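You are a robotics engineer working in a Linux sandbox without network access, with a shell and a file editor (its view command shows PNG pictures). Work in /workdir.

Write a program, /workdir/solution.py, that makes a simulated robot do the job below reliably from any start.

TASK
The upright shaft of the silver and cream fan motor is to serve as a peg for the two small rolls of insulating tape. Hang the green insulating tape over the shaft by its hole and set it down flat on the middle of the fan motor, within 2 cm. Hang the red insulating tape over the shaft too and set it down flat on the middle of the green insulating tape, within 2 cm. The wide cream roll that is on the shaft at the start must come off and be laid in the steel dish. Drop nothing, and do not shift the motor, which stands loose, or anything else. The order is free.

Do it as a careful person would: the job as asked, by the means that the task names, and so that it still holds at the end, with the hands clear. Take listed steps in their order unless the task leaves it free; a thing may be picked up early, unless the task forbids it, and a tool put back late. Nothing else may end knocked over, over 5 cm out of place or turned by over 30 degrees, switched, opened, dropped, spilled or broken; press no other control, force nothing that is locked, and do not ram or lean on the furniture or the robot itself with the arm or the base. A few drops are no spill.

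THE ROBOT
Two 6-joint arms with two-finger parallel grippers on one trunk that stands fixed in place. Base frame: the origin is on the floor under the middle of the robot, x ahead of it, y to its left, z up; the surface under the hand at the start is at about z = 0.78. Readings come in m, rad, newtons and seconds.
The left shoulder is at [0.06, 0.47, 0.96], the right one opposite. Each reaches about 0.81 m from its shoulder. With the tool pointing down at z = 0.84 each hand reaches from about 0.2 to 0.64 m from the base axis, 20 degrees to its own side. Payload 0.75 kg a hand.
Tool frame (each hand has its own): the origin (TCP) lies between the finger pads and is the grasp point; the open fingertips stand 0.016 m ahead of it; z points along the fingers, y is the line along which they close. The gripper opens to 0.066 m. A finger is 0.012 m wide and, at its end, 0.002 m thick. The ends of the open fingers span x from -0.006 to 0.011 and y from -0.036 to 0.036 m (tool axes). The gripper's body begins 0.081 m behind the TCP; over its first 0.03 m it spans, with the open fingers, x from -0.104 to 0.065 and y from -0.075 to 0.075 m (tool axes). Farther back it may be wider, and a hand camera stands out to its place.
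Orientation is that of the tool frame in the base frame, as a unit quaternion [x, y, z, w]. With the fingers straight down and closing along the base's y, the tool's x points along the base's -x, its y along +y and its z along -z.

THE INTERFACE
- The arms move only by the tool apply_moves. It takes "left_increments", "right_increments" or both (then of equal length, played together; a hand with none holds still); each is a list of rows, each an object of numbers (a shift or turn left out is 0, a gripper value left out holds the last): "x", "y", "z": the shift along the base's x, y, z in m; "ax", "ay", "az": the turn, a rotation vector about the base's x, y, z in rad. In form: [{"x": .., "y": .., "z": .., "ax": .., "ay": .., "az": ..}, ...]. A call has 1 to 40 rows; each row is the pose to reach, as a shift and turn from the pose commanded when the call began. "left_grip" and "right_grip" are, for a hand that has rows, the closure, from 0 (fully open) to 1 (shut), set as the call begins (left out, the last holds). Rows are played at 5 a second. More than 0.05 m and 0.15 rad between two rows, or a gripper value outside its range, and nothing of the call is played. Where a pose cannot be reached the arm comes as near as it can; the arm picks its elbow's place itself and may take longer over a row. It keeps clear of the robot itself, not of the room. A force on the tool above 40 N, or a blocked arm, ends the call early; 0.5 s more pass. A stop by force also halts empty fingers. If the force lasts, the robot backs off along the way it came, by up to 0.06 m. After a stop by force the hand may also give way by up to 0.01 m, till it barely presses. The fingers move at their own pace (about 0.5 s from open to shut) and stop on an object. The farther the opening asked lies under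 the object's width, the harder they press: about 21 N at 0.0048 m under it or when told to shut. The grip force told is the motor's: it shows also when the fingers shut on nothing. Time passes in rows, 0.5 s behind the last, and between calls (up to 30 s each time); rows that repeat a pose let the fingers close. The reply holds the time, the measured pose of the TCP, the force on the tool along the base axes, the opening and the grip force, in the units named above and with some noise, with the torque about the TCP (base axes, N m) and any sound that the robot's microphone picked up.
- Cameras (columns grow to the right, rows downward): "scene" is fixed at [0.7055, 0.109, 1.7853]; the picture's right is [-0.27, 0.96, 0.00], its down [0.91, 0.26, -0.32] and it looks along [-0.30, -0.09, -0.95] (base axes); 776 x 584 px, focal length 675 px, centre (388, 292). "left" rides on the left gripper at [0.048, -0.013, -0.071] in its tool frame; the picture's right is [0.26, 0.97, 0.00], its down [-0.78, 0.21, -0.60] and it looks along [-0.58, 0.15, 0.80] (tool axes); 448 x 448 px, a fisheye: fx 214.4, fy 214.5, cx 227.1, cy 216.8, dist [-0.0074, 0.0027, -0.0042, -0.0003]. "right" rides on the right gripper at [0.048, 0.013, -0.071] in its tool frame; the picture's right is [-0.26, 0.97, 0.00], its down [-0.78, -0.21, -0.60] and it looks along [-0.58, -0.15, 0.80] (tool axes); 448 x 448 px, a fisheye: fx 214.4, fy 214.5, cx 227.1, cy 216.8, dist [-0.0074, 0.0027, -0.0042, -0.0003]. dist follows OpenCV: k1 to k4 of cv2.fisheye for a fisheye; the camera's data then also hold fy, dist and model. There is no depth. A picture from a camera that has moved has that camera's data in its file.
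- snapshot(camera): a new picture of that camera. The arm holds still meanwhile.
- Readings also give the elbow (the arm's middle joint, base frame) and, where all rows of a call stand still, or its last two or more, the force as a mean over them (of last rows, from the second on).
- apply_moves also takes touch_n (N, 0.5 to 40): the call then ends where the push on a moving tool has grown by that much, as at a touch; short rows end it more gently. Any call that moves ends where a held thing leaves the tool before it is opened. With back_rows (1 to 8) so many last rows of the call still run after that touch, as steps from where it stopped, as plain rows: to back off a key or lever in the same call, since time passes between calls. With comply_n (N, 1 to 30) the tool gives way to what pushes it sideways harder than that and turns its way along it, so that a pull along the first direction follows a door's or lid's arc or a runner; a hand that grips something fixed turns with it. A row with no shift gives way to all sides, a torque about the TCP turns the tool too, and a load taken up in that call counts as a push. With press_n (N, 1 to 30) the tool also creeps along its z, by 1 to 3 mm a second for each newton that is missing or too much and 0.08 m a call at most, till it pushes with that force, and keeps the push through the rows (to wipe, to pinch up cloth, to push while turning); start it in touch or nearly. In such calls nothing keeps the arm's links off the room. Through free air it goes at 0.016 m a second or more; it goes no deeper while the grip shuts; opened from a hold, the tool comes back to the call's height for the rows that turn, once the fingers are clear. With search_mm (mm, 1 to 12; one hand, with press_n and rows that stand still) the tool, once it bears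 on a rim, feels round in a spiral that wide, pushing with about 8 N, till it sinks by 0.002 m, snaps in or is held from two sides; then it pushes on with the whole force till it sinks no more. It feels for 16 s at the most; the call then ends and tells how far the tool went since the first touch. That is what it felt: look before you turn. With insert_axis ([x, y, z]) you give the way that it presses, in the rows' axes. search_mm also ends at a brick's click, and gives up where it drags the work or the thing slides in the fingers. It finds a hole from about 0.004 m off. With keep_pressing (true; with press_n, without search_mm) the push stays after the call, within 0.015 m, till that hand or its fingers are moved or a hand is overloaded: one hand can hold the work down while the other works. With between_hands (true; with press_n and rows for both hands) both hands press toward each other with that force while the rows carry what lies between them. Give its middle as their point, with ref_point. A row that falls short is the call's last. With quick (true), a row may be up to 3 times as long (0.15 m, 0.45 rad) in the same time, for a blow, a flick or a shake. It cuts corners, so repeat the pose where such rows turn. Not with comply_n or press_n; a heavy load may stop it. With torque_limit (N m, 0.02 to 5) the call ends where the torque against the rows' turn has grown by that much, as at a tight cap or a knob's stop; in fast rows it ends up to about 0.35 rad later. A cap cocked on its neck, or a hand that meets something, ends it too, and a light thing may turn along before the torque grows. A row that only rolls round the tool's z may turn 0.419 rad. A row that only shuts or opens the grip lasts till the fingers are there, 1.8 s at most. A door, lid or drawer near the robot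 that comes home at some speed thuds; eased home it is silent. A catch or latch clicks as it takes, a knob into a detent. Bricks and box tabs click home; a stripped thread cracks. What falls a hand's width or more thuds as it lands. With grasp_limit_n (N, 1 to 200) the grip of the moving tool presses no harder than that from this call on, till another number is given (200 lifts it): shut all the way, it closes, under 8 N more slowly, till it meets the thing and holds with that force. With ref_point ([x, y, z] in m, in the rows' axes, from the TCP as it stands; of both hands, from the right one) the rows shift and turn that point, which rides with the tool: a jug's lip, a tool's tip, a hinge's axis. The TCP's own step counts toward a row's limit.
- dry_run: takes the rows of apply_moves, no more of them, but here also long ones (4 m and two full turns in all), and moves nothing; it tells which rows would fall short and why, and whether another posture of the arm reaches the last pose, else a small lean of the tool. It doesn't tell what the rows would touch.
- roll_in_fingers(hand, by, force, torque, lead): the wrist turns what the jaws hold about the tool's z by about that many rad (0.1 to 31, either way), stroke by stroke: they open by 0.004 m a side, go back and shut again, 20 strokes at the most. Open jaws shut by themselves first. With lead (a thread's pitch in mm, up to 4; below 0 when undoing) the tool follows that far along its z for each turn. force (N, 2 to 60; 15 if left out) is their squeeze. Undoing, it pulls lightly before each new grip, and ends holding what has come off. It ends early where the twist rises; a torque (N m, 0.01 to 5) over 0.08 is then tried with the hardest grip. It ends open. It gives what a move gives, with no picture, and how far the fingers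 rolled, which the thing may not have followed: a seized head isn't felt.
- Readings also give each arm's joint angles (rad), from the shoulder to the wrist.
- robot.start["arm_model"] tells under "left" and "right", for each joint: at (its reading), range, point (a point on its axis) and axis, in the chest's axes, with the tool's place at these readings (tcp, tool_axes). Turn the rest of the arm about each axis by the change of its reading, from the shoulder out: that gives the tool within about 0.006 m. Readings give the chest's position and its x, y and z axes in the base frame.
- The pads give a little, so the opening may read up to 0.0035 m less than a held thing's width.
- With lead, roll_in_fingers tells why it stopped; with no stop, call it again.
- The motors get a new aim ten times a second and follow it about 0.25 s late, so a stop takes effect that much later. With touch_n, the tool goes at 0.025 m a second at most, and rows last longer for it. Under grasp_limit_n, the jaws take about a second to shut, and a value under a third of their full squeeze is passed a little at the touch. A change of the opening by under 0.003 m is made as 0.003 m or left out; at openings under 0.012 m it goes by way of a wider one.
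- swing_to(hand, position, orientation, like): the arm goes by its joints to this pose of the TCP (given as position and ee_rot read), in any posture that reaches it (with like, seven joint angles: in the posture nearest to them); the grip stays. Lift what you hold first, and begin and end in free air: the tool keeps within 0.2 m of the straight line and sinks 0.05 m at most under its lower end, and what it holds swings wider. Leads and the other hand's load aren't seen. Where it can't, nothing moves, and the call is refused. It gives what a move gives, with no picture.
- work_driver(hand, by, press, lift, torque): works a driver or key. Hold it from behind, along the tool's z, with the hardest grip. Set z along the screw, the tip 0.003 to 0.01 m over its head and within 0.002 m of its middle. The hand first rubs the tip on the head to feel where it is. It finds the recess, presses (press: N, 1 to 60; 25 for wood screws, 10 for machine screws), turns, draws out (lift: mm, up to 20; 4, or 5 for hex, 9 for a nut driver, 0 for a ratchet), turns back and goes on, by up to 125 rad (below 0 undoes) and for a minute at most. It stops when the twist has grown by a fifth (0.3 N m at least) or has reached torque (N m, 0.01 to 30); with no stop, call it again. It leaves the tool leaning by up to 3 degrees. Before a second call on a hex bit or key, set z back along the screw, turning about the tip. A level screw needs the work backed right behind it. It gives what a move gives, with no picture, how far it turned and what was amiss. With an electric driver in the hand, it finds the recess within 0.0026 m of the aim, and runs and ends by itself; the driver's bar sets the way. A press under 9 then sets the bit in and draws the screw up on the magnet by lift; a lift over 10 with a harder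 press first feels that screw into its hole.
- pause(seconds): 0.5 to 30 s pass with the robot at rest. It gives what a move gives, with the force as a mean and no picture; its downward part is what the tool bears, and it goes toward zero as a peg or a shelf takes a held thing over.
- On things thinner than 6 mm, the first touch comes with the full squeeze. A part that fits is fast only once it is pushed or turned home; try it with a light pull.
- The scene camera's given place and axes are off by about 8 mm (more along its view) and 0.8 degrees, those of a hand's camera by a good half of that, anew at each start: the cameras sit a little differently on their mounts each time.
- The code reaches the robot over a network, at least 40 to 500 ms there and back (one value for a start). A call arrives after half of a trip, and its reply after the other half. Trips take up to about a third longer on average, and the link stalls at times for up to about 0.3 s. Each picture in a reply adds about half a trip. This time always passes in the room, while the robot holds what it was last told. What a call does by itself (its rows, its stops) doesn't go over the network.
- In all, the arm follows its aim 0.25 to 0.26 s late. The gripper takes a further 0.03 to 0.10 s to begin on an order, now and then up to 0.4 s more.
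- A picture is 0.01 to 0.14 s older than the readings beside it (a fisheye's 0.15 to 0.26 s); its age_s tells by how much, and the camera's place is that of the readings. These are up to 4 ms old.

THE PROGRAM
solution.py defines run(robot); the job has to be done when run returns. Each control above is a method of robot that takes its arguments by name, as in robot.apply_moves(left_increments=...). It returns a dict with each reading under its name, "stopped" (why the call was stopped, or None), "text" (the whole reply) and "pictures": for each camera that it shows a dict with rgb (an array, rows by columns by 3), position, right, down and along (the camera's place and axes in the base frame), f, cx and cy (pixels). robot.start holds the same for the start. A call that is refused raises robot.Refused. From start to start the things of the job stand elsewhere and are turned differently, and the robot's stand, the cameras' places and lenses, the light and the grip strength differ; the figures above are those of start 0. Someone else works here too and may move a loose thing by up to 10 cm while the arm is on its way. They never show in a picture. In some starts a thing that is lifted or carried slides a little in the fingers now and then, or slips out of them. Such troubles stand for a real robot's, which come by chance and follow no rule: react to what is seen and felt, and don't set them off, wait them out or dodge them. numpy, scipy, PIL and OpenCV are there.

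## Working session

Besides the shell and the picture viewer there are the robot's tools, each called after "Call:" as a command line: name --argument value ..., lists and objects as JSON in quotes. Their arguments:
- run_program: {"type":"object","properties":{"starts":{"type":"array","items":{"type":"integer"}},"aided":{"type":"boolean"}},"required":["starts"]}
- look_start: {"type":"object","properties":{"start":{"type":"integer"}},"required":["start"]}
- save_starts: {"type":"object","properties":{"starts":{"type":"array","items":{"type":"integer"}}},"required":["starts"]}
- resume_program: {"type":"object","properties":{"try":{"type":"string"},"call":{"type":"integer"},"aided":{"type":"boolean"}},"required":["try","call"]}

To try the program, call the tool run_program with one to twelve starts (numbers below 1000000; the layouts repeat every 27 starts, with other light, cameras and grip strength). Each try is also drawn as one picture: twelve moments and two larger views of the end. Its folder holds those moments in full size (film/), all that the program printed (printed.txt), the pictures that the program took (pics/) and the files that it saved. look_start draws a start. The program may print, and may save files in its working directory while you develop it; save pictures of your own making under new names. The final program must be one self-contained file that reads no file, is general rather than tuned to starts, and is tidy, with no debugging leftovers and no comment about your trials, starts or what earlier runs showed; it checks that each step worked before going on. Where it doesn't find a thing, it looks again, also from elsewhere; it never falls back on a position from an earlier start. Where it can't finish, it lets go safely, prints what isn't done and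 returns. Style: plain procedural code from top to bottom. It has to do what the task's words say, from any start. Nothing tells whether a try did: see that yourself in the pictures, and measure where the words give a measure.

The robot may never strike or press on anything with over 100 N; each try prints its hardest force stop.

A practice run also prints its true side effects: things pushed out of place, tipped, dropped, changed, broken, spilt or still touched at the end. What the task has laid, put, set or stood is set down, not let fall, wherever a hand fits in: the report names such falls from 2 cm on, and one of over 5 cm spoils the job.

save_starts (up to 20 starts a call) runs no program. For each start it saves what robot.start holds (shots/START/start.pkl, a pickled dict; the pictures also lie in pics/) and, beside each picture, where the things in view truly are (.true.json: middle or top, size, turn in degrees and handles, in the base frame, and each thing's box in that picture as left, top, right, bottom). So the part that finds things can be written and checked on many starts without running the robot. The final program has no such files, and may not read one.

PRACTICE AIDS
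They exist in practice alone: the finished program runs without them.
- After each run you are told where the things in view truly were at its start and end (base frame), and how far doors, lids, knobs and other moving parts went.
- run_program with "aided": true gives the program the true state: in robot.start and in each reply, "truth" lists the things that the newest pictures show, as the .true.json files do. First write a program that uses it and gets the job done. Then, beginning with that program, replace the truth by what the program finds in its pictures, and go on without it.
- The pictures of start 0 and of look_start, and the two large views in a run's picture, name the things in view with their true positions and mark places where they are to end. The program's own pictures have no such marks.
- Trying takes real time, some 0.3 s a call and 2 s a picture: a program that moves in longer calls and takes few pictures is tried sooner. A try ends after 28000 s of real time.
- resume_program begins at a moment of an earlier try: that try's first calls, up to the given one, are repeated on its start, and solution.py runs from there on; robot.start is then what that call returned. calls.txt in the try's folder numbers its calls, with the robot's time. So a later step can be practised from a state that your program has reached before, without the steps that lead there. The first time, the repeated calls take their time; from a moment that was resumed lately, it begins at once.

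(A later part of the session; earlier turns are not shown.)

```bash
cd /workdir; cut -c1-190 runs/018_start34/log.txt | sed -n 200,460p | grep -v "none d" | grep -v "offsets"
```

```text
 147  196.3   #92 find cream roll m0.84 at [428.6 126.2 854.2] tilt [0.5 0.6] sd [0.2 0.2 0.1 0.2 0.2] d [-0.3 -9.7  2.2] tool [ 17.  -56.4  52. ]
 152  201.7 move l [427.7 122.2 897.2] miss [-0.2  0.2  1.5] [-0.4 -0.1] n 5 q [0.63, 0.26, 2.0, 0.12, 0.18, 0.12]
 153  201.7   #93 find cream roll m0.88 at [430.7 123.2 853.7] tilt [-0.1  0. ] sd [0.2 0.2 0.1 0.2 0.2] d [3.  1.1 1.5] tool [ 19.6 -46.6  50.8]
 160  209.8 move l [430.9 122.8 872.3] miss [-0.9 -1.9  2.6] [0.2 0.5] n 7 q [0.62, 0.33, 2.0, 0.17, 0.12, 0.07]
 161  209.8   #94 find cream roll m0.81 at [429.2 117.  852.2] tilt [0.6 0.3] sd [0.2 0.2 0.1 0.2 0.2] d [-1.7 -5.8 -0.1] tool [ 10.4 -52.4  29.8]
 164  213.2 move l [429.2 116.1 872.1] miss [-0.8 -0.2 -0.5] [-0. -0.] n 3 q [0.63, 0.34, 1.99, 0.12, 0.12, 0.12]
 165  213.2   #95 find cream roll m0.84 at [430.8 116.  852.5] tilt [-0.  -0.1] sd [0.1 0.1 0.1 0.2 0.1] d [ 1.6 -0.1  0.4] tool [  8.2 -47.6  26.9]
 166  215.1 gap 0 -> 0.0161
 167  215.1   truth [('masking', (0.442, 0.124, 0.867), 14), ('ceiling', (0.45, 0.101, 0.821), 0)]
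 167  215.1   #96 find cream roll m0.61 at [451.6 117.  855. ] tilt [-3.5 13.1] sd [0.3 0.2 0.2 0.4 1.3] d [-5.8  4.3 -1.3] tool [ 14.3 -46.3  23. ]
 167  215.1   #98 find cream roll m0.50 at [451.9 117.9 855.8] tilt [-4.9 12.5] sd [0.2 0.2 0.1 0.5 1.3] d [-7.5  6.  -1.8] tool [ 13.8 -45.5  22.2]
 169  219.6 move l [451.6 117.  895. ] miss [-2.2  1.7 -5.5] [ 0.6 -0.3] n 2 q [0.64, 0.32, 1.74, 0.03, 0.56, -0.04]
 170  219.6   truth [('masking', (0.44, 0.12, 0.9), 1)]
 171  221.9 move l [451.6 117.  985. ] miss [-0.1 -1.4  2.3] [-0.3 -0.3] n 1 q [0.65, 0.22, 1.55, 0.02, 0.84, -0.02]
 172  221.9   truth [('masking', (0.442, 0.116, 0.998), 0)]
 173  225.6 move l [541.6 350.9 985. ] miss [-0.   2.6 -6.1] [0.8 0.2] n 1 q [0.14, 0.12, 1.7, 0.03, 0.8, -0.03]
 174  225.6   truth [('masking', (0.533, 0.353, 0.991), 1)]
 174  225.6   #105 find steel dish m0.94 at [639.8 417.  782.9] tilt [-1.3 -0.7] sd [2.1 1.2 3.  0.9 0.9] d [12.  -7.3  0.9] tool [ 45.6  31.7 235.7]
 176  229.5 move l [577.7 379.3 895.7] miss [-0.   2.   2.7] [-0.2  0. ] n 2 q [0.08, 0.3, 1.74, 0.01, 0.54, -0.02]
 177  229.5   truth [('masking', (0.572, 0.382, 0.91), 1)]
 177  229.5   #106 find steel dish m0.99 at [634.2 412.9 781.8] tilt [0.2 0.1] sd [1.4 0.7 1.6 0.6 0.7] d [ 2.9 -1.4  0. ] tool [ 33.9 -10.3 151. ]
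 179  232.8 move l [613.7 400.  851. ] miss [1.5 0.7 0.7] [-0.3 -0.1] n 2 q [0.04, 0.47, 1.64, 0.01, 0.47, -0.02]
 180  232.8   truth [('masking', (0.609, 0.402, 0.864), 1)]
 180  232.8   #107 find steel dish m0.76 at [635.7 412.1 783.3] tilt [0.7 0.4] sd [0.9 0.3 0.5 0.5 0.5] d [ 0.6 -0.9  1.3] tool [ 35.7 -34.8  92. ]
 182  235.5 move l [638.9 410.6 833.1] miss [0.1 0.1 0.3] [0.  0.3] n 2 q [0.02, 0.56, 1.54, 0.02, 0.49, -0.01]
 183  235.5   truth [('masking', (0.63, 0.412, 0.847), 1)]
 183  235.5   #108 find cream roll m0.65 at [639.1 410.9 833. ] tilt [0.1 0.2] sd [0.2 0.1 0.1 0.2 0.2] d [-0.   0.  -0.1] tool [ 15.4 -46.1  24. ]
 183  235.5   #110 find cream roll m0.61 at [638.5 410.5 832.7] tilt [-2.   0.4] sd [0.4 0.1 0.1 0.3 0.3] d [-3.1 -0.3 -0.4] tool [ 16.1 -46.5  23.9]
 183  235.5   #117 find steel dish m0.82 at [639.7 413.2 781. ] tilt [-0.  -0.4] sd [0.9 0.4 0.9 0.6 0.6] d [ 0.6  0.6 -1.2] tool [ 42.9 -44.1  68.2]
 184  239.4 move l [639.3 410.7 802.8] miss [-0.6 -0.2  1.6] [-0.2 -0.2] n 1 q [0.02, 0.61, 1.56, 0.01, 0.42, -0.01]
 185  239.4   truth [('masking', (0.63, 0.412, 0.817), 1)]
 186  240.8 move l [639.3 410.7 793.8] miss [-1.3 -0.9  1.6] [0.3 0.1] n 1 q [0.02, 0.63, 1.56, 0.01, 0.41, -0.01]
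 187  240.8   truth [('masking', (0.629, 0.411, 0.809), 0)]
 188  242.9 gap 0.024 -> 0.0238
 189  244.4 move l [635.3 456.3 841.1] miss [ 1.3 -0.7  1.5] [0.  0.1] n 1 q [0.02, 0.57, 1.57, 0.01, 0.46, -0.01]
 190  246.2 move l [616.7 456.5 882.6] miss [ 2.1 -0.3 -2.3] [-0.1 -0. ] n 1 q [0.02, 0.46, 1.63, 0.01, 0.51, -0.01]
 191  247.2 move l [618.8 456.1 880.3] miss [-0.2  0.1  0. ] [ 0. -0.] n 1 q [0.02, 0.46, 1.63, 0.01, 0.51, -0.01]
 192  247.2   truth [('masking', (0.629, 0.411, 0.808), 0)]
 192  247.2   #118 find cream roll m0.89 at [637.8 410.3 795. ] tilt [0.4 0.2] sd [0.2 0.1 0.2 0.2 0.2] d [-1.7 -2.4 -0.8] tool [ 31.7 -45.8  89.7]
 192  247.2   #119 find steel dish m0.90 at [638.8 412.3 782.4] tilt [0.4 0.3] sd [0.6 0.2 0.4 0.4 0.4] d [-0.6 -0.4  0.6] tool [ 37.7 -43.9 100.9]
 193  250.0 move l [ 618.6  456.2 1000. ] miss [0.6 0.6 4.6] [-0.5  0.1] n 1 q [0.02, 0.32, 1.41, 0.01, 0.86, -0.01]
 195  252.0   #120 find red tape m0.82 at [502.2 -62.1 746. ] tilt [ 0.5 -0.3] sd [0.7 0.3 5.3 0.9 1. ] d [ 52.2 -62.1 -84. ] tool 
 195  252.0   #121 find green tape m1.00 at [350.9 -97.7 757.4] tilt [-0. -0.] sd [0.4 0.4 5.1 1.1 1.1] d [-99.1 -97.7 -72.6] tool 
 195  252.0   #122 find cream roll m0.91 at [626.1 425.4 793.5] tilt [-0.1 -0.4] sd [1.2 2.3 4.1 0.7 0.7] d [176.1 425.4 -36.5] tool 
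 195  252.0   #123 find fan motor m0.93 at [453.1 121.7 820.2] tilt [0.5 0.3] sd [0.3 0.7 3.5 0.7 0.4] d [  3.1 121.7 -31.8] tool 
 195  252.0   #124 find steel dish m0.88 at [626.4 421.5 787.5] tilt [-0.3 -0.4] sd [1.3 2.5 4.2 0.7 0.7] d [176.4 421.5   5.5] tool 
 195  252.0 GRIP right {'lean': 52, 'swing': 35, 'side': 1} cpu 0.2
 196  261.4 move r [ 351.3  -97.7 1020. ] miss [-2.8  1.5 -2. ] [0.7 0.1] n 1 q [0.9, -0.24, 2.21, 0.06, 0.28, -0.06]
 197  263.9 move r [ 351.3  -97.7 1020. ] miss [ 1.3 -0.2 -4. ] [-0.2  0.5] n 1 q [0.65, -0.16, 2.14, 0.94, 0.57, -1.27]
 198  265.3 gap 0.066 -> 0.066
 199  267.6 move r [351.3 -97.7 894.5] miss [-0.6 -0.   0.4] [0.  0.1] n 1 q [0.65, 0.1, 2.33, 1.75, 0.48, -2.18]
 200  267.6   #125 find green tape m0.88 at [ 354.5 -113.7  782.7] tilt [ 0.3 -1.9] sd [0.3 0.5 0.4 0.5 0.6] d [  3.3 -16.    2.7] tool [ 70.7  -8.7 104.3]
 201  267.6   #126 find red tape m0.84 at [509.6 -92.6 779.7] tilt [-1.4 -0.3] sd [1.5 1.  0.8 0.6 0.5] d [ 11.6 -29.4  -0.3] tool [  24.  -146.6  164.4]
 202  270.1 move r [ 355.1 -122.1  834.5] miss [ 3.7 -0.5  2.3] [0.1 0. ] n 1 q [0.59, 0.29, 2.36, 2.1, 0.6, -2.6]
 203  270.1   #127 find green tape m0.92 at [ 355.1 -122.8  779.8] tilt [ 0.1 -0.3] sd [0.2 0.4 0.2 0.3 0.3] d [ 0.1 -0.7 -0.2] tool [25.8  2.9 72. ]
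 208  276.3 move r [ 355.3 -124.4  796.5] miss [ 0.2 -1.   0.3] [0.1 0.2] n 5 q [0.6, 0.44, 2.35, 2.26, 0.68, -2.8]
 209  276.3   #128 find green tape m0.83 at [ 355.9 -124.4  780.5] tilt [-0.6 -0.3] sd [0.3 0.6 0.1 0.3 0.3] d [0.5 0.1 0.6] tool [-5.5 -0.3 46.1]
 210  278.5 move r [ 355.3 -126.7  794.4] miss [ 1.5  0.2 -0.6] [0.  0.2] n 1 q [0.65, 0.5, 2.22, 2.21, 0.64, -2.72]
 211  278.5   truth [('insulat', (0.348, -0.116, 0.789), 0)]
 211  278.5   #129 find green tape m0.76 at [ 355.  -126.8  781.1] tilt [-0.   0.3] sd [0.3 0.2 0.1 0.2 0.2] d [-0.4 -0.   1.2] tool [15.   1.7 13.9]
 212  280.1 gap 0 -> 0.0607
 213  280.1   truth [('insulat', (0.349, -0.116, 0.79), 1)]
 214  282.3 STOPPED stopped in row 4 (right hand): the held thing left the tool; the commanded pose is now the measured one
 214  282.3 move r [ 356.1 -126.2  821. ] miss [-0.9 -0.5 -0.6] [-0.   0.1] n 1 q [0.65, 0.37, 2.22, 2.0, 0.58, -2.49]
 214  282.3 PRINT Starting the step afresh, because the arm was stopped in row 4 (right hand): the held thing left the tool; the commanded pose is now the measured one.
 215  285.4 move r [ 355.9 -124.9 1000. ] miss [-3.   3.4  1.3] [-0.  -0.4] n 1 q [0.65, -0.02, 2.04, 1.06, 0.64, -1.42]
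 216  288.2 move r [ 352.9 -121.5 1001.3] miss [ 3.  -0.3  4.2] [-0.6 -0.2] n 1 q [0.87, -0.1, 2.12, 0.01, 0.24, -0.01]
 218  290.1   truth [('insulat', (0.347, -0.114, 0.789), 0)]
 218  290.1   #130 find red tape m0.82 at [502.2 -62.1 746. ] tilt [ 0.5 -0.3] sd [0.7 0.3 5.3 0.9 1. ] d [ 52.2 -62.1 -84. ] tool 
 218  290.1   #131 find green tape m1.00 at [350.8 -95.6 757.1] tilt [-0. -0.] sd [0.4 0.4 5.2 1.1 1.1] d [-99.2 -95.6 -72.9] tool 
 218  290.1   #132 find cream roll m0.91 at [626.1 425.5 793.4] tilt [-0.1 -0.5] sd [1.2 2.3 4.1 0.7 0.7] d [176.1 425.5 -36.6] tool 
 218  290.1   #133 find fan motor m0.95 at [453.1 121.6 820.5] tilt [0.4 0.1] sd [0.3 0.7 3.5 0.7 0.4] d [  3.1 121.6 -31.5] tool 
 218  290.1   #134 find steel dish m0.88 at [626.3 421.5 787.5] tilt [-0.3 -0.4] sd [1.3 2.5 4.2 0.7 0.7] d [176.3 421.5   5.5] tool 
 218  290.1 GRIP right {'lean': 52, 'swing': 35, 'side': 1} cpu 0.2
 219  300.5 move r [ 351.2  -95.6 1020. ] miss [-0.5 -4.1 -6.6] [0.5 1. ] n 1 q [0.91, -0.22, 2.19, 0.01, 0.32, -0.01]
 220  303.3 move r [ 351.2  -95.6 1020. ] miss [-2.9  0.6 -0.4] [-0.4  0.3] n 1 q [0.66, -0.16, 2.12, 0.96, 0.61, -1.28]
 221  305.1 gap 0.066 -> 0.066
 222  307.4 move r [351.2 -95.6 894.5] miss [ 0.9 -1.5 -2.6] [0.5 0.5] n 1 q [0.65, 0.13, 2.3, 1.74, 0.52, -2.18]
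 223  307.4   #135 find green tape m0.85 at [ 355.2 -122.4  779.6] tilt [ 0.  -0.2] sd [0.3 0.4 0.4 0.5 0.5] d [  4.1 -26.8  -0.4] tool [ 75.9 -11.6  98.1]
 224  307.4   #136 find red tape m0.83 at [510.7 -98.8 778.7] tilt [-1.4 -0.2] sd [1.4 0.9 0.8 0.6 0.5] d [ 12.7 -35.7  -1.3] tool [  32.5 -152.2  153.4]
 225  310.2 move r [ 355.6 -123.5  834.5] miss [ 0.9 -2.6  0.7] [-0.3 -0.1] n 1 q [0.6, 0.3, 2.37, 2.14, 0.62, -2.66]
 226  310.2   #137 find green tape m0.90 at [ 355.2 -125.2  778.3] tilt [0.4 0.2] sd [0.2 0.4 0.2 0.2 0.3] d [-0.4 -1.7 -1.6] tool [24.8  1.7 73.1]
 233  318.4 move r [ 355.  -124.   796.5] miss [-1.2 -0.  -0.5] [0.1 0. ] n 7 q [0.61, 0.45, 2.35, 2.28, 0.68, -2.81]
 234  318.4   #138 find green tape m0.81 at [ 355.2 -123.6  781.5] tilt [-0.4 -0. ] sd [0.3 0.5 0.2 0.3 0.3] d [0.2 0.5 1.5] tool [-6.4 -1.7 44.7]
 236  321.5 move r [ 355.5 -123.2  794.6] miss [-0.5  0.9  0.5] [0.  0.1] n 2 q [0.66, 0.5, 2.21, 2.18, 0.64, -2.7]
 237  321.5   #139 find green tape m0.80 at [ 354.3 -123.   781.3] tilt [-0.1  0.1] sd [0.2 0.2 0.1 0.2 0.2] d [-1.2  0.2  1.2] tool [15.9  0.4 14.4]
 238  323.5 gap 0 -> 0.0603
 239  323.5   truth [('insulat', (0.347, -0.113, 0.79), 0)]
 240  325.1 move r [ 353.6 -122.4  819.8] miss [-1.9 -0.9 -5.6] [0.7 0. ] n 1 q [0.65, 0.39, 2.21, 2.01, 0.6, -2.51]
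 241  325.1   truth [('insulat', (0.339, -0.118, 0.792), 2)]
 242  326.3 STOPPED stopped in row 1 (right hand): the held thing left the tool; the commanded pose is now the measured one
 242  326.3 move r [ 353.6 -122.4  985. ] miss [  -1.8   -2.3 -172.3] [ 0.1 -0.4] n 1 q [0.65, 0.39, 2.22, 2.0, 0.59, -2.51]
 242  326.3 PRINT Starting the step afresh, because the arm was stopped in row 1 (right hand): the held thing left the tool; the commanded pose is now the measured one.
 243  329.4 move r [ 352.3 -122.5 1000. ] miss [2.2 1.3 6.1] [-0.2 -0.2] n 1 q [0.65, -0.03, 2.03, 1.03, 0.65, -1.38]
 244  332.2 move r [ 354.5 -121.2 1006.1] miss [1.8 0.2 3.1] [-0.8  0.2] n 1 q [0.87, -0.1, 2.1, 0.03, 0.26, -0.04]
 246  334.1   truth [('insulat', (0.336, -0.12, 0.789), 0)]
 246  334.1   #140 find red tape m0.82 at [502.1 -62.1 746.6] tilt [ 0.5 -0.3] sd [0.7 0.3 5.3 0.9 1. ] d [ 52.1 -62.1 -83.4] tool 
 246  334.1   #141 find green tape m0.99 at [ 340.2 -101.9  757.9] tilt [-0. -0.] sd [0.4 0.4 5.2 1.1 1.1] d [-109.8 -101.9  -72.1] tool 
 246  334.1   #142 find cream roll m0.91 at [626.1 425.4 793.5] tilt [-0.1 -0.5] sd [1.2 2.3 4.2 0.7 0.7] d [176.1 425.4 -36.5] tool 
 246  334.1   #143 find fan motor m0.94 at [453.1 121.7 819.9] tilt [0.4 0.2] sd [0.3 0.7 3.5 0.7 0.4] d [  3.1 121.7 -32.1] tool 
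 246  334.1   #144 find steel dish m0.88 at [626.4 421.6 787.5] tilt [-0.3 -0.4] sd [1.3 2.5 4.2 0.7 0.7] d [176.4 421.6   5.5] tool 
 246  334.1 GRIP right {'lean': 52, 'swing': 50, 'side': 1} cpu 0.5
 247  345.1 move r [ 340.8 -101.8 1020. ] miss [ -0.5  -7.5 -12.7] [1.  1.6] n 1 q [0.92, -0.26, 2.24, -0.02, 0.32, 0.02]
 248  348.2 move r [ 340.8 -101.8 1020. ] miss [ 0.3  0.4 -0.8] [-0.   0.2] n 1 q [0.56, -0.11, 2.07, 1.03, 0.82, -1.5]
 249  350.0 gap 0.066 -> 0.066
 250  352.3 move r [ 340.8 -101.8  894.5] miss [-2.6 -2.6 -2.2] [-0.   0.3] n 1 q [0.56, 0.15, 2.27, 1.54, 0.69, -2.17]
 251  352.3   #145 find green tape m0.85 at [ 344.7 -126.8  779.4] tilt [ 0.1 -0.1] sd [0.2 0.5 0.4 0.5 0.5] d [  3.8 -25.1  -0.6] tool [75.8 -9.4 99.5]
 252  352.3   #146 find red tape m0.83 at [511.  -95.  779.3] tilt [-1.4 -0.1] sd [1.4 1.  0.7 0.6 0.5] d [ 13.  -31.8  -0.7] tool [  43.  -169.9  142.1]
 253  354.9 move r [ 345.1 -127.2  834.5] miss [ 1.6 -0.6  0.5] [0.1 0.2] n 1 q [0.52, 0.32, 2.32, 1.81, 0.71, -2.52]
 254  354.9   #147 find green tape m0.91 at [ 345.4 -128.   779.4] tilt [0.1 0.1] sd [0.2 0.4 0.2 0.2 0.3] d [ 0.3 -0.8 -0.6] tool [23.8  1.2 72.3]
 257  359.2 move r [ 344.8 -127.7  796.5] miss [-0.9  0.3  0.4] [-0.4 -0.1] n 3 q [0.53, 0.46, 2.3, 1.96, 0.75, -2.72]
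 258  359.2   #148 find green tape m0.70 at [ 343.9 -127.4  780.2] tilt [-0.1  0.3] sd [0.2 0.6 0.1 0.3 0.2] d [-0.9  0.2  0.2] tool [-4.4 -0.3 45.2]
 260  362.5 move r [ 343.6 -126.   794.5] miss [ 0.5  0.6 -0. ] [-0.2  0.2] n 2 q [0.6, 0.51, 2.18, 1.88, 0.71, -2.6]
 261  362.5   truth [('insulat', (0.335, -0.119, 0.789), 0)]
 261  362.5   #149 find green tape m0.72 at [ 343.  -125.1  781.5] tilt [-0.  -0.1] sd [0.2 0.3 0.1 0.2 0.2] d [-0.7  0.9  1.5] tool [15.2  1.4 14.8]
 262  364.4 gap 0 -> 0.0609
 263  364.4   truth [('insulat', (0.337, -0.119, 0.79), 1)]
 264  366.0 move r [ 344.  -126.   820.2] miss [ 1.  -0.2 -1.2] [ 0.1 -0.2] n 1 q [0.59, 0.4, 2.17, 1.72, 0.71, -2.39]
 265  366.0   truth [('insulat', (0.338, -0.119, 0.829), 0)]
 266  369.4 move r [ 344. -126.  985.] miss [-2.2  0.4 -2.5] [0.6 0.2] n 1 q [0.6, 0.01, 2.02, 1.1, 0.8, -1.56]
 267  369.4   truth [('insulat', (0.335, -0.119, 0.991), 1)]
 268  372.8 move r [ 344. -126.  985.] miss [-0.3 -0.9  0.2] [ 0.4 -0.4] n 1 q [0.87, -0.12, 2.16, 0.08, 0.23, -0.05]
 269  372.8   truth [('insulat', (0.338, -0.121, 0.993), 1)]
 269  372.8   #150 find green tape m0.82 at [ 343.5 -126.7  985.4] tilt [ 0.2 -0.2] sd [0.2 0.2 0.1 0.2 0.2] d [-0.1 -0.4 -0. ] tool [15.9 -0.4 14. ]
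 269  372.8   #151 find green tape m0.56 at [ 344.5 -126.   982.1] tilt [4.2 3.5] sd [0.3 0.3 0.1 0.5 0.5] d [ 2.   1.6 -3.6] tool [17.8 -0.8 17. ]
 269  372.8   #152 find green tape m0.83 at [ 343.5 -126.7  985.4] tilt [ 0.2 -0.3] sd [0.2 0.2 0.1 0.2 0.2] d [-1.1 -1.6  0.1] tool [15.9 -0.4 14. ]
 269  372.8   #153 find green tape m0.58 at [ 344.5 -126.1  982.1] tilt [4.2 3.5] sd [0.3 0.3 0.1 0.5 0.5] d [ 3.1  2.9 -4.2] tool [17.8 -0.8 17. ]
 269  372.8   #154 find green tape m0.82 at [ 343.5 -126.7  985.4] tilt [ 0.2 -0.2] sd [0.2 0.2 0.1 0.2 0.2] d [-2.2 -3.  -0.1] tool [15.9 -0.4 14. ]
 269  372.8   #157 find green tape m0.59 at [ 342.3 -128.1  977.7] tilt [28.4 25.1] sd [0.3 0.3 0.2 2.8 2.5] d [  4.1   4.8 -11.9] tool [23.  -0.5 17.3]
 270  378.1 move r [428.2  81.4 985. ] miss [-0.4 -2.4 -6.9] [0.1 1. ] n 1 q [0.99, 0.57, 1.18, -0.01, 0.52, 0.03]
 271  378.1   truth [('insulat', (0.42, 0.085, 0.984), 3)]
 271  378.1   #159 find fan motor m0.89 at [458.7  99.3 856.2] tilt [-0.1 -1.2] sd [0.4 0.3 0.6 0.3 0.3] d [  8.3 -15.4   4.2] tool [ 88.9 -14.9 117.5]
 273  381.2 move r [457.4  93.7 978. ] miss [ 0.3  0.2 -0.5] [-0.   0.1] n 2 q [0.96, 0.69, 0.99, 0.04, 0.57, -0.01]
 274  381.2   truth [('insulat', (0.451, 0.103, 0.987), 1)]
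 274  381.2   #160 find fan motor m0.78 at [457.8  93.2 852.5] tilt [0.1 0. ] sd [0.6 0.5 1.  0.4 0.4] d [ 0.4 -0.6  0.4] tool [114.8  -1.7  90.5]
 275  383.2 move r [457.7  93.5 938.1] miss [1.5 0.4 1.9] [-0.2  0. ] n 1 q [0.95, 0.71, 1.07, 0.04, 0.46, -0.0]
 276  383.2   truth [('insulat', (0.453, 0.102, 0.949), 0)]
 276  383.2   #161 find fan motor m0.89 at [456.9  93.8 852.5] tilt [-0.  -0.2] sd [0.3 0.3 0.5 0.3 0.2] d [-0.9  0.2  0.4] tool [86.   0.6 66.9]
 279  387.2 move r [456.7  93.3 892.5] miss [ 0.   0.5 -0.8] [-0.5  0.2] n 3 q [0.96, 0.76, 1.15, 0.04, 0.33, -0.02]
 280  387.2   truth [('insulat', (0.451, 0.103, 0.901), 1)]
 280  387.2   #162 find fan motor m0.80 at [456.8  93.  852.5] tilt [-0.1 -0.1] sd [0.2 0.2 0.2 0.2 0.2] d [ 0.1 -0.2  0.5] tool [47.7 -0.7 37.1]
 284  392.6 move r [456.7  92.6 869.5] miss [ 0.2 -0.6 -1. ] [-0.2  0.2] n 4 q [0.96, 0.79, 1.18, 0.01, 0.27, 0.02]
 285  392.6   truth [('insulat', (0.45, 0.101, 0.879), 0)]
 286  393.9 move r [456.7  92.6 860.5] miss [-1.5  2.6  3. ] [-0.1 -0.6] n 1 q [0.96, 0.8, 1.18, 0.07, 0.25, -0.03]
 287  393.9   truth [('insulat', (0.449, 0.104, 0.874), 1)]
 288  396.1 gap 0.066 -> 0.066
 289  398.1 move r [433.   63.9 917.1] miss [-1.3 -1.5 -3.7] [0.5 0.4] n 1 q [0.96, 0.61, 1.4, 0.08, 0.23, -0.04]
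 290  399.2 move r [431.7  62.4 913.4] miss [-0.1 -0.1  0.1] [ 0. -0.] n 1 q [0.96, 0.61, 1.4, 0.08, 0.23, -0.04]
 291  399.2   truth [('insulat', (0.449, 0.104, 0.872), 0)]
 291  399.2   #163 find green tape m0.93 at [455.2  95.5 861.7] tilt [-0.2 -0.4] sd [0.4 0.4 0.2 0.3 0.3] d [-1.4  2.9 -0.8] tool [20.3 -0.7 70.9]
 291  399.2   #164 find fan motor m0.70 at [456.8  92.6 851.9] tilt [0.1 0.1] sd [0.2 0.2 0.2 0.2 0.2] d [ 0.1 -0.  -0.1] tool [28.8 -3.8 75.7]
 292  401.8 move r [ 432.1   62.5 1000. ] miss [ 1.1 -0.9 -3.6] [-0.2  0. ] n 1 q [0.96, 0.51, 1.28, 0.03, 0.45, 0.01]
 294  403.9   #165 find red tape m0.82 at [502.2 -62.1 746.2] tilt [ 0.5 -0.2] sd [0.7 0.3 5.3 0.9 1. ] d [ 52.2 -62.1 -83.8] tool 
 294  403.9   #166 find green tape m0.82 at [451.4 123.8 835.9] tilt [-0.1 -0.8] sd [0.5 1.1 4.9 1.  1. ] d [  1.4 123.8   5.9] tool 
 294  403.9   #167 find cream roll m0.91 at [626.1 425.4 793.5] tilt [-0.1 -0.5] sd [1.2 2.3 4.1 0.7 0.7] d [176.1 425.4 -36.5] tool 
 294  403.9   #168 find fan motor m0.80 at [453.3 122.  816.4] tilt [-0.3 -0.5] sd [0.3 0.7 3.8 0.8 0.4] d [  3.3 122.  -35.6] tool 
 294  403.9   #169 find steel dish m0.89 at [626.3 421.4 787.8] tilt [-0.3 -0.4] sd [1.3 2.5 4.2 0.7 0.7] d [176.3 421.4   5.8] tool 
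 294  403.9 GRIP right {'lean': 52, 'swing': 0, 'side': 1} cpu 0.2
 295  413.8 move r [ 498.   -63.2 1020. ] miss [ 0.7 -0.7  2.3] [-0.3 -0.1] n 1 q [0.75, 0.16, 1.73, 0.02, 0.34, 0.0]
 296  415.2 gap 0.066 -> 0.066
 297  417.4 move r [498.  -63.2 894.5] miss [1.8 2.6 3.3] [-0.5 -0.3] n 1 q [0.75, 0.37, 1.9, 0.03, -0.04, -0.01]
 298  417.4   #170 find red tape m0.85 at [501.6 -91.5 777. ] tilt [-0.8  0.3] sd [0.5 0.3 0.5 0.6 0.5] d [  3.6 -28.3  -3. ] tool [ 81.2 -23.4 104. ]
 299  417.4   #171 find green tape m0.82 at [456.9 107.5 863.7] tilt [ 1.3 -1. ] sd [ 1.6 11.9  2.7  1.4  1.2] d [  7.7 -10.4   1.2] tool [-47.  153.5 135.5]
 299  417.4   #172 find fan motor m0.53 at [456.8  94.2 856. ] tilt [ 0.5 -0.5] sd [0.6 1.3 0.4 0.3 0.3] d [  6.5 -20.    4. ] tool [-35.4 143.6 133.1]
 300  420.6 move r [499.5 -92.  834.5] miss [-0.1  1.6  1. ] [0.1 0.2] n 1 q [0.71, 0.5, 1.96, 0.05, -0.22, -0.04]
 301  420.6   #173 find red tape m0.91 at [500.6 -91.7 781.2] tilt [ 0.2 -0.6] sd [0.4 0.3 0.2 0.3 0.2] d [1.1 0.4 1.2] tool [21.8 -1.9 72.1]
 303  423.8 move r [500.  -91.9 796.5] miss [0.3 0.4 0.7] [-0.4 -0.3] n 2 q [0.71, 0.61, 1.95, 0.04, -0.33, -0.02]
 304  423.8   #174 find red tape m0.90 at [500.3 -91.8 781.6] tilt [-0.4 -0.5] sd [0.4 0.3 0.1 0.3 0.2] d [0.2 0.1 1.6] tool [-5.5 -0.5 44.8]
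 307  427.9 move r [499.3 -93.6 794.5] miss [0.4 0.5 0.1] [ 0.  -0.1] n 3 q [0.71, 0.68, 1.79, 0.02, -0.24, -0.0]
 308  427.9   #175 find red tape m0.85 at [499.1 -93.2 781.3] tilt [0.1 0.1] sd [0.2 0.2 0.1 0.2 0.2] d [-0.2  0.3  1.3] tool [15.1  0.1 14.9]
 309  429.8 gap 0 -> 0.0594
 310  429.8   truth [('insulat', (0.497, -0.082, 0.79), 0)]
 311  431.4 move r [498.8 -92.9 819.9] miss [-2.1 -0.1 -0.6] [0.4 0.4] n 1 q [0.71, 0.58, 1.79, 0.0, -0.14, 0.01]
 312  431.4   truth [('insulat', (0.495, -0.082, 0.829), 1)]
 313  434.9 move r [498.8 -92.9 985. ] miss [ 0.3  0.2 -5.6] [0.1 0.2] n 1 q [0.71, 0.3, 1.64, 0.05, 0.29, -0.04]
 314  434.9   truth [('insulat', (0.499, -0.082, 0.991), 1)]
 315  437.9 move r [428.   80.9 985. ] miss [ 0.1 -0.9  0.1] [-0.1 -0.2] n 1 q [0.98, 0.56, 1.2, 0.03, 0.45, -0.01]
 316  437.9   truth [('insulat', (0.425, 0.09, 0.996), 1)]
 316  437.9   #176 find fan motor m0.79 at [453.5  91.5 850.9] tilt [2.1 1.2] sd [1.2 1.1 1.  0.7 0.7] d [  3.2 -22.7  -1.1] tool [107.5 -14.6 115.2]
 317  439.7 move r [463.2  99.4 978.3] miss [-0.9  0.4 -0.9] [-0.  -0.1] n 1 q [0.95, 0.7, 0.96, 0.05, 0.59, -0.01]
 318  439.7   truth [('insulat', (0.453, 0.105, 0.988), 2)]
 318  439.7   #177 find fan motor m0.68 at [463.1  99.4 852. ] tilt [0.2 0.4] sd [0.8 0.8 1.2 0.5 0.4] d [-0.1 -0.1 -0.3] tool [114.5  -0.8  92. ]
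 322  444.6 move r [463.4 101.3 938.1] miss [ 0.1 -1.4  0.3] [0.1 0. ] n 4 q [0.95, 0.73, 1.04, 0.04, 0.49, -0.01]
 323  444.6   truth [('insulat', (0.455, 0.104, 0.949), 2)]
 323  444.6   #178 find fan motor m0.79 at [462.4 100.3 851.9] tilt [-0.   0.3] sd [0.7 0.8 0.6 0.5 0.4] d [-1.  -1.1 -0.2] tool [84.   1.2 67.3]
 327  449.4 move r [462.2 101.2 911.5] miss [ 0.1 -0.5  1.6] [0.2 0.3] n 4 q [0.95, 0.76, 1.07, 0.04, 0.44, -0.02]
 328  449.4   truth [('insulat', (0.454, 0.105, 0.923), 2)]
 328  449.4   #179 find fan motor m0.92 at [459.9  98.8 852.7] tilt [-0.9 -0.7] sd [0.6 0.7 0.4 0.4 0.3] d [-2.3 -2.4  0.7] tool [65.   1.4 49.3]
 331  452.8 move r [458.2  96.8 911.4] miss [-0.   0.7  0.4] [-0.1 -0.2] n 3 q [0.95, 0.74, 1.12, 0.04, 0.39, -0.02]
 332  452.8   truth [('insulat', (0.452, 0.103, 0.923), 1)]
 332  452.8   #180 find fan motor m0.86 at [458.2  96.5 851.4] tilt [-0.6 -0.4] sd [0.6 0.7 0.4 0.4 0.3] d [ 0.  -0.3 -0.5] tool [64.3 -0.2 50. ]
 335  456.9 move r [457.4  95.6 888.3] miss [ 0.3 -0.2 -0.1] [-0.   0.1] n 3 q [0.96, 0.77, 1.15, 0.01, 0.33, 0.01]
 336  456.9   truth [('insulat', (0.452, 0.102, 0.899), 1)]
 337  458.3 move r [457.4  95.6 879.3] miss [-1.9  0.6  3.3] [ 0.1 -0.1] n 1 q [0.96, 0.77, 1.16, 0.05, 0.31, -0.03]
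 338  458.3   truth [('insulat', (0.449, 0.103, 0.893), 1)]
 339  460.7 gap 0.066 -> 0.066
 340  462.7 move r [433.3  64.4 935.5] miss [2.  0.6 1.1] [-0.3 -0.4] n 1 q [0.96, 0.58, 1.37, 0.04, 0.29, -0.01]
 341  463.9 move r [435.3  65.1 936.5] miss [-0.1 -0.1  0.2] [ 0. -0.] n 1 q [0.96, 0.58, 1.37, 0.04, 0.29, -0.01]
 342  463.9   truth [('insulat', (0.449, 0.103, 0.891), 0)]
 342  463.9   #181 find red tape m0.94 at [456.2  97.4 881.2] tilt [-0.6 -0.6] sd [0.3 0.4 0.2 0.3 0.3] d [-1.2  1.8 -0. ] tool [25.2  1.2 71.3]
 342  463.9   #182 find fan motor m0.82 at [457.8  95.8 852.4] tilt [-0.3 -0.2] sd [0.2 0.2 0.3 0.3 0.2] d [0.3 0.3 0.6] tool [48.5 -1.  88.4]
 343  465.9 move r [ 435.2   65.  1000. ] miss [-0.8 -0.2 -0.5] [0.1 0.3] n 1 q [0.96, 0.51, 1.27, 0.04, 0.46, -0.01]
 345  468.0   #183 find red tape m0.77 at [452.  122.9 854.4] tilt [-0.3 -0.6] sd [0.6 1.4 5.3 1.  1. ] d [  2.  122.9  24.4] tool 
 345  468.0   #185 find cream roll m0.91 at [626.2 425.5 793.4] tilt [-0.1 -0.4] sd [1.2 2.3 4.1 0.7 0.7] d [176.2 425.5 -36.6] tool 
 345  468.0   #186 find fan motor m0.79 at [453.2 121.2 822.2] tilt [ 0.1 -0.2] sd [0.3 0.8 4.4 0.9 0.4] d [  3.2 121.2 -29.8] tool 
 345  468.0   #187 find steel dish m0.88 at [626.4 421.6 787.4] tilt [-0.3 -0.4] sd [1.3 2.5 4.2 0.7 0.7] d [176.4 421.6   5.4] tool 
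 345  468.0 PRINT Done: the cream roll lies in the dish, the green tape on the motor and the red tape on the green one.
 345  468.0 cpu 97.44492102000001
```

```bash
cd /workdir; cat dev/p2_vision.py; ls runs/018_start34; ls runs/018_start34/pics | head -20
```

```text
# ---------------------------------------------------------------- what the things look like
# An edge is known by what is greater on its inner side (a minus sign: on its outer side).
BRIGHT, GREENER, REDDER, ANY = 1, 2, 3, 4
CHANNELS = np.array([[0, 0, 0], [0.33, 0.34, 0.33], [-1, 1, 0], [0.5, -0.5, 0], [0, 0, 0]], np.float32)

# Shapes stand on z = 0 around the z axis.
#   rings:  radius, z, the way its wall faces (1 out, -1 in), the way its face looks (1 up, -1 down),
#           edge kind where only one of the two is seen, edge kind where both are
#   sides:  radius, lower z, upper z, edge kind
#   solids: inner radius, outer radius, lower z, upper z
TAPE_RADIUS, TAPE_HEIGHT = 0.031, 0.019
ROLL_HOLE, ROLL_RADIUS, ROLL_HEIGHT = 0.038, 0.056, 0.025
DISH_FLOOR, DISH_HEIGHT, DISH_Z = 0.014, 0.042, 0.782
MOTOR_Z, HUB_SEAT, SHAFT_TOP, SHAFT_RADIUS = 0.852, 0.0105, 0.106, 0.0063


def tape_shape(name, colour):
    return dict(name=name, radius=TAPE_RADIUS,
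                rings=[(TAPE_RADIUS, 0, 1, -1, colour, 0), (TAPE_RADIUS, TAPE_HEIGHT, 1, 1, colour, BRIGHT),
                       (0.0209, TAPE_HEIGHT, 0, 1, -colour, 0)],
                sides=[(TAPE_RADIUS, 0.002, 0.017, colour)],
                solids=[(0.017, TAPE_RADIUS, 0, TAPE_HEIGHT)])


GREEN = tape_shape("green tape", GREENER)
RED = tape_shape("red tape", REDDER)
ROLL = dict(name="cream roll", radius=ROLL_RADIUS,
            rings=[(ROLL_RADIUS, ROLL_HEIGHT, 1, 1, ANY, BRIGHT), (ROLL_HOLE, ROLL_HEIGHT, -1, 1, -BRIGHT, -BRIGHT),
                   (ROLL_RADIUS, 0, 1, -1, ANY, 0)],
            sides=[(ROLL_RADIUS, 0.003, 0.022, ANY)],
            solids=[(ROLL_HOLE, ROLL_RADIUS, 0, ROLL_HEIGHT)])
DISH = dict(name="steel dish", radius=0.074,
            rings=[(0.074, DISH_HEIGHT, 1, 1, ANY, ANY), (0.062, DISH_FLOOR, 0, 1, ANY, 0)],
            sides=[],
            solids=[(0.071, 0.074, 0.036, DISH_HEIGHT), (0.067, 0.071, 0.026, 0.038)])
MOTOR = dict(name="fan motor", radius=0.0793,
             rings=[(0.0793, -0.014, 1, 1, ANY, BRIGHT), (0.0478, -0.0065, 1, 1, 0, -BRIGHT),
                    (0.022, 0.002, 1, 1, 0, -BRIGHT), (0.0192, 0.007, 1, 1, 0, BRIGHT),
                    (0.0076, 0.0075, 1, 1, 0, -BRIGHT)],
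             sides=[(SHAFT_RADIUS, 0.014, SHAFT_TOP - 0.003, ANY)],
             solids=[(-1, 0.079, -0.072, -0.015), (-1, 0.043, -0.072, -0.001), (-1, 0.017, -0.072, 0.006),
                     (-1, SHAFT_RADIUS, 0, SHAFT_TOP)])
MOTOR_UNDER_TAPE = dict(MOTOR, solids=MOTOR["solids"] + [(-1, TAPE_RADIUS + 0.004, 0, HUB_SEAT + TAPE_HEIGHT)])

# A finger's outline in the tool frame (y counted from the pad): from, to, outward direction, points.
FINGER_EDGES = [((-0.0020, 0.0004, 0.012), (-0.0211, 0.0058, -0.040), (0, -1, 0), 20),
                ((0.0010, 0.0001, 0.016), (0.0075, 0.0, 0.0162), (0, -1, 0.3), 6),
                ((0.0098, 0.0029, 0.014), (0.0155, 0.0160, -0.015), (0.5, 1, 0.3), 14)]


# ---------------------------------------------------------------- fitting shapes to pictures

def make_view(picture):
    view = {key: picture[key] for key in ("f", "fy", "cx", "cy", "dist") if key in picture}
    view["eye"] = np.array(picture["position"], float)
    view["axes"] = Rotation.from_matrix(np.array([picture["right"], picture["down"], picture["along"]]).T).as_matrix()
    view["image"] = cv2.GaussianBlur(picture["rgb"].astype(np.float32), (0, 0), 0.7)
    view["blurred"] = cv2.GaussianBlur(view["image"], (0, 0), 2)
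    return view


def project(view, points):
    local = (points - view["eye"]) @ view["axes"]
    if "dist" in view:
        radius = np.hypot(local[..., 0], local[..., 1])
        angle = np.arctan2(radius, local[..., 2])
        scale = angle * np.polyval([*view["dist"][::-1], 1], angle ** 2) / np.maximum(radius, 1e-9)
    else:
        scale = 1 / np.maximum(local[..., 2], 1e-3)
    return np.stack([view["cx"] + view["f"] * scale * local[..., 0],
                     view["cy"] + view.get("fy", view["f"]) * scale * local[..., 1]], -1) - 0.5


def in_picture(view, pixels):
    height, width = view["image"].shape[:2]
    u, v = pixels[..., 0], pixels[..., 1]
    inside = (u > 3) & (u < width - 4) & (v > 3) & (v < height - 4)
    if "dist" in view:
        inside &= np.hypot(u - view["cx"], v - view["cy"]) < width / 2
    return inside


def colours_at(image, pixels):
    return cv2.remap(image, pixels.astype(np.float32), None, cv2.INTER_LINEAR, borderMode=cv2.BORDER_REPLICATE)


def contrast(inner, outer, kinds):
    """How strongly the colours on the two sides speak for each kind of edge."""
    weights = CHANNELS[np.abs(kinds)] * np.sign(kinds)[:, None].astype(np.float32)
    inner_named, outer_named = (np.einsum("...nc,nc->...n", side, weights) for side in (inner, outer))
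    inner_light, outer_light = inner @ CHANNELS[BRIGHT], outer @ CHANNELS[BRIGHT]
    step = np.diff(inner - outer, axis=-1)
    any_step = np.sqrt((inner_light - outer_light) ** 2 + step[..., 0] ** 2 + step[..., 1] ** 2)
    # In shade a colour is faint: there any step counts, provided that the hue changes the right way.
    hue = np.clip(8 * (inner_named / (inner_light + 20) - outer_named / (outer_light + 20)) - 0.3, 0, 1)
    named = inner_named - outer_named
    return np.where(kinds == ANY, any_step, np.where(np.abs(kinds) == BRIGHT, named, np.where(hue > 0, hue * any_step, named)))


def sight_lines(points, eye):
    """Points on the way from each point to the eye, closest together at the start."""
    fractions = np.linspace(0.08, 1, 120) ** 2 * min(1, 0.35 / np.linalg.norm(points.mean(0) - eye))
    return points[:, None] + (eye - points)[:, None] * fractions[:, None]


def in_solids(points, solids, grow):
    radius, z = np.hypot(points[..., 0], points[..., 1]), points[..., 2]
    inside = np.zeros(z.shape, bool)
    for inner, outer, low, high in solids:
        inside |= (radius > inner - grow) & (radius < outer + grow) & (z > low - grow) & (z < high + grow)
    return inside


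def in_fingers(points, gap, grow):
    x, out, back = points[..., 0], np.abs(points[..., 1]) - gap / 2, 0.016 - points[..., 2]
    return ((back > -grow) & (back < 0.085) & (x > -0.0006 - 0.37 * back - grow) & (x < 0.0095 + 0.26 * back + grow)
            & (out > 0.1 * back - grow) & (out < 0.002 + 0.45 * back + grow))


def hidden(view, points, others):
    """Which points lie behind the fingers or behind other things that were found in this view."""
    lines = sight_lines(points, view["eye"])
    covered = np.zeros(lines.shape[:2], bool)
    if "tool" in view:
        covered |= in_fingers((lines - view["tool"][0]) @ view["tool"][1], view["gap"], 0.0015)
    for other in others:
        covered |= in_solids((lines - other["at"]) @ other["axes"], other["shape"]["solids"], 0.0007) \
            & (np.arange(lines.shape[1]) > 10)
    return covered.any(1)


def outline(shape, eye, count=72):
    """Points on the edges seen from eye (in the shape's frame): place, tangent, outward direction, kind."""
    if "edges" in shape:
        return shape["edges"]
    angles = np.arange(count) * 2 * np.pi / count
    radial = np.stack([np.cos(angles), np.sin(angles), 0 * angles], -1)
    parts = []
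    for radius, z, wall, face, if_one, if_both in shape["rings"]:
        points = radial * radius + z * UP
        steepness = unit(eye - points)[:, 2] * face
        wall_seen, face_seen = np.sum((eye - points) * radial, -1) * wall > 0, steepness > (0 if wall > 0 else 0.17)
        kinds = np.where(wall_seen & face_seen, if_both, np.where(wall_seen | face_seen, if_one, 0))
        parts.append((points, np.cross(UP, radial), radial, kinds))
    distance = np.hypot(eye[0], eye[1])
    for radius, low, high, kind in shape["sides"]:
        if distance > 1.2 * radius:
            heights = np.linspace(low, high, max(3, int((high - low) * count / 0.2)))
            for side in (-1, 1):
                angle = np.arctan2(eye[1], eye[0]) + side * np.arccos(radius / distance)
                outward = np.tile([np.cos(angle), np.sin(angle), 0], (len(heights), 1))
                parts.append((outward * radius + heights[:, None] * UP, 0 * outward + UP, outward,
                              np.full(len(heights), kind)))
    points, tangents, outward, kinds = map(np.concatenate, zip(*parts))
    seen = (kinds != 0) & ~in_solids(sight_lines(points, eye), shape["solids"], -0.0005).any(1)
    return points[seen], tangents[seen], outward[seen], kinds[seen]


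def edges_in_view(view, shape, at, axes, others, count=72):
    """The shape's visible edge points: place, pixel, outward normal in the picture, kind."""
    points, tangents, outward, kinds = outline(shape, (view["eye"] - at) @ axes, count)
    points = points @ axes.T + at
    pixels = project(view, points)
    normals = unit(project(view, points + 1e-4 * tangents @ axes.T) - pixels)[:, ::-1] * [1, -1]
    normals *= np.sign(np.sum(normals * (project(view, points + 1e-4 * outward @ axes.T) - pixels), -1))[:, None]
    seen = ~hidden(view, points, others)
    return points[seen], pixels[seen], normals[seen], kinds[seen]


def nearest_edges(view, pixels, normals, kinds, reach):
    """For each point, the shift along its normal to the best edge nearby, and that edge's strength."""
    shifts = np.arange(-reach - 1.5, reach + 1.6, 0.5)
    colours = colours_at(view["image"], pixels + shifts[:, None, None] * normals)
    strength, shifts = contrast(colours[:-6], colours[6:], kinds), shifts[3:-3]
    peaks = np.zeros(strength.shape, bool)
    peaks[1:-1] = (strength[1:-1] >= strength[:-2]) & (strength[1:-1] > strength[2:]) & (strength[1:-1] > 0)
    merit = np.sqrt(strength * peaks + 0.0) * np.exp(-0.5 * (shifts[:, None] / reach) ** 2)
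    best, each = np.clip(merit.argmax(0), 1, len(shifts) - 2), np.arange(len(pixels))
    before, peak, after = strength[best - 1, each], strength[best, each], strength[best + 1, each]
    shift = shifts[best] + 0.25 * (before - after) / np.minimum(before - 2 * peak + after, -1e-6)
    return shift * peaks[best, each], peak * peaks[best, each]


def fit_shape(view, shape, at, expected_at, expected_axes, doubt, others):
    """Move the shape from at until its edges lie on the picture's. None if too little of it shows."""
    axes, trust = expected_axes, 1 / np.square(doubt)
    for reach in (6, 4, 3, 2, 2):
        points, pixels, normals, kinds = edges_in_view(view, shape, at, axes, others)
        inside = in_picture(view, pixels)
        if inside.sum() < 20:
            return None
        points, pixels, normals, kinds = points[inside], pixels[inside], normals[inside], kinds[inside]
        shift, strength = nearest_edges(view, pixels, normals, kinds, reach)
        slope = np.stack([np.sum((project(view, points + 1e-5 * e) - pixels) * normals, -1) / 1e-5 for e in LEVEL], -1)
        slope = np.hstack([slope, np.cross(points - at, slope)])
        so_far = np.r_[at - expected_at, turn_of(axes @ expected_axes.T)]
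        clear, step = np.clip((strength - 4) / 12, 0, 1), np.zeros(6)
        for slack in reach / np.arange(1, 5):
            weight = clear / (1 + ((shift - slope @ step) / slack) ** 2) ** 2
            information = slope.T @ (slope * weight[:, None]) + np.diag(trust)
            step = np.linalg.solve(information, slope.T @ (weight * shift) - trust * so_far)
        at, axes = at + step[:3], turn(step[3:]) @ axes
    agree = clear * (np.abs(shift - slope @ step) < 1)
    wanted = max(len(agree), 40, 0 if "dist" in view else 0.8 * len(inside))
    return dict(shape=shape, at=at, axes=axes, match=agree.sum() / wanted,
                spread=np.sqrt(np.diag(np.linalg.inv(information))))


def grid(*ranges):
    return np.stack(np.meshgrid(*ranges), -1).reshape(-1, len(ranges))


def rough_scores(view, shape, at, axes, shifts, others):
    """How well the shape's edges agree with the blurred picture at each of the shifted places."""
    points, _, normals, kinds = edges_in_view(view, shape, at, axes, others, 36)
    if len(points) < 8:
        return np.zeros(len(shifts))
    pixels = project(view, points + shifts[:, None])
    across, along = (contrast(colours_at(view["blurred"], pixels - way), colours_at(view["blurred"], pixels + way), kinds)
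                     for way in (2 * normals, normals[:, ::-1] * [2, -2]))
    return np.sum(np.tanh((across - np.abs(along)) / 20) * in_picture(view, pixels), -1) / np.sqrt(len(points))


def best_of(fits):
    return max((fit for fit in fits if fit and fit["match"] > 0.5), key=lambda fit: fit["match"], default=None)


def find(view, shape, at, axes=LEVEL, others=(), reach=0.008, rise=0.004, lean=0.1):
    """Find the shape within reach of at, and within rise above or below it. None if it is not there."""
    distance = np.linalg.norm(at - view["eye"])
    count = int(np.ceil(reach / (0.1 * distance)))
    half, levels = reach / count, int(rise / (0.04 * distance)) if distance < 0.6 else 0
    within = np.arange(-half, half, 2.5 * distance / view["f"])
    shifts = grid(within, within, np.arange(-levels, levels + 1) * rise / max(levels, 1))
    tiles = at + grid(*[np.linspace(half - reach, reach - half, count)] * 2, [0])
    scores = np.concatenate([rough_scores(view, shape, tile, axes, shifts, others) for tile in tiles])
    places = (tiles[:, None] + shifts).reshape(-1, 3)
    # Guesses that differ neither in their place in the picture nor in their size count as one.
    looks, guesses = np.c_[project(view, places), 100 * np.log(np.linalg.norm(places - view["eye"], axis=1))], [at]
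    for _ in range(3 + count + levels):
        guesses.append(places[scores.argmax()])
        scores[np.linalg.norm(looks - looks[scores.argmax()], axis=1) < 6] = -np.inf
    doubt = (reach / 2, reach / 2, rise / 2, lean, lean, lean)
    fits = [fit_shape(view, shape, guess, at, axes, doubt, others) for guess in guesses]
    return best_of(fit for fit in fits if fit and abs(fit["at"][2] - at[2]) < 1.5 * rise + 0.003)


calls.txt
film
film.png
log.txt
pics
printed.txt
rec.pkl
solution.py
000_left.json
000_left.png
000_right.json
000_right.png
000_scene.json
000_scene.png
002_left.json
002_left.png
005_right.json
005_right.png
006_scene.json
006_scene.png
011_left.json
011_left.png
012_left.json
012_left.png
015_left.json
015_left.png
018_left.json
018_left.png
```

```bash
cd /workdir; sed -n 15,24p runs/018_start34/calls.txt | cut -c1-300; ls runs | wc -l; grep -c "left the tool" runs/01[4-8]_*/printed.txt | grep -v ":0"
```

```text
15 24.5 s snapshot
16 26.2 s apply_moves
17 26.3 s snapshot
18 28.1 s apply_moves
19 28.2 s snapshot
20 31.8 s apply_moves
21 33.8 s apply_moves
22 35.7 s swing_to
23 35.8 s snapshot
24 45.5 s apply_moves
75
runs/015_start6/printed.txt:1
runs/015_start8/printed.txt:1
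runs/016_start5/printed.txt:1
runs/016_start8/printed.txt:1
runs/017_start28/printed.txt:1
runs/017_start32/printed.txt:1
runs/017_start34/printed.txt:1
runs/018_start34/printed.txt:4
```

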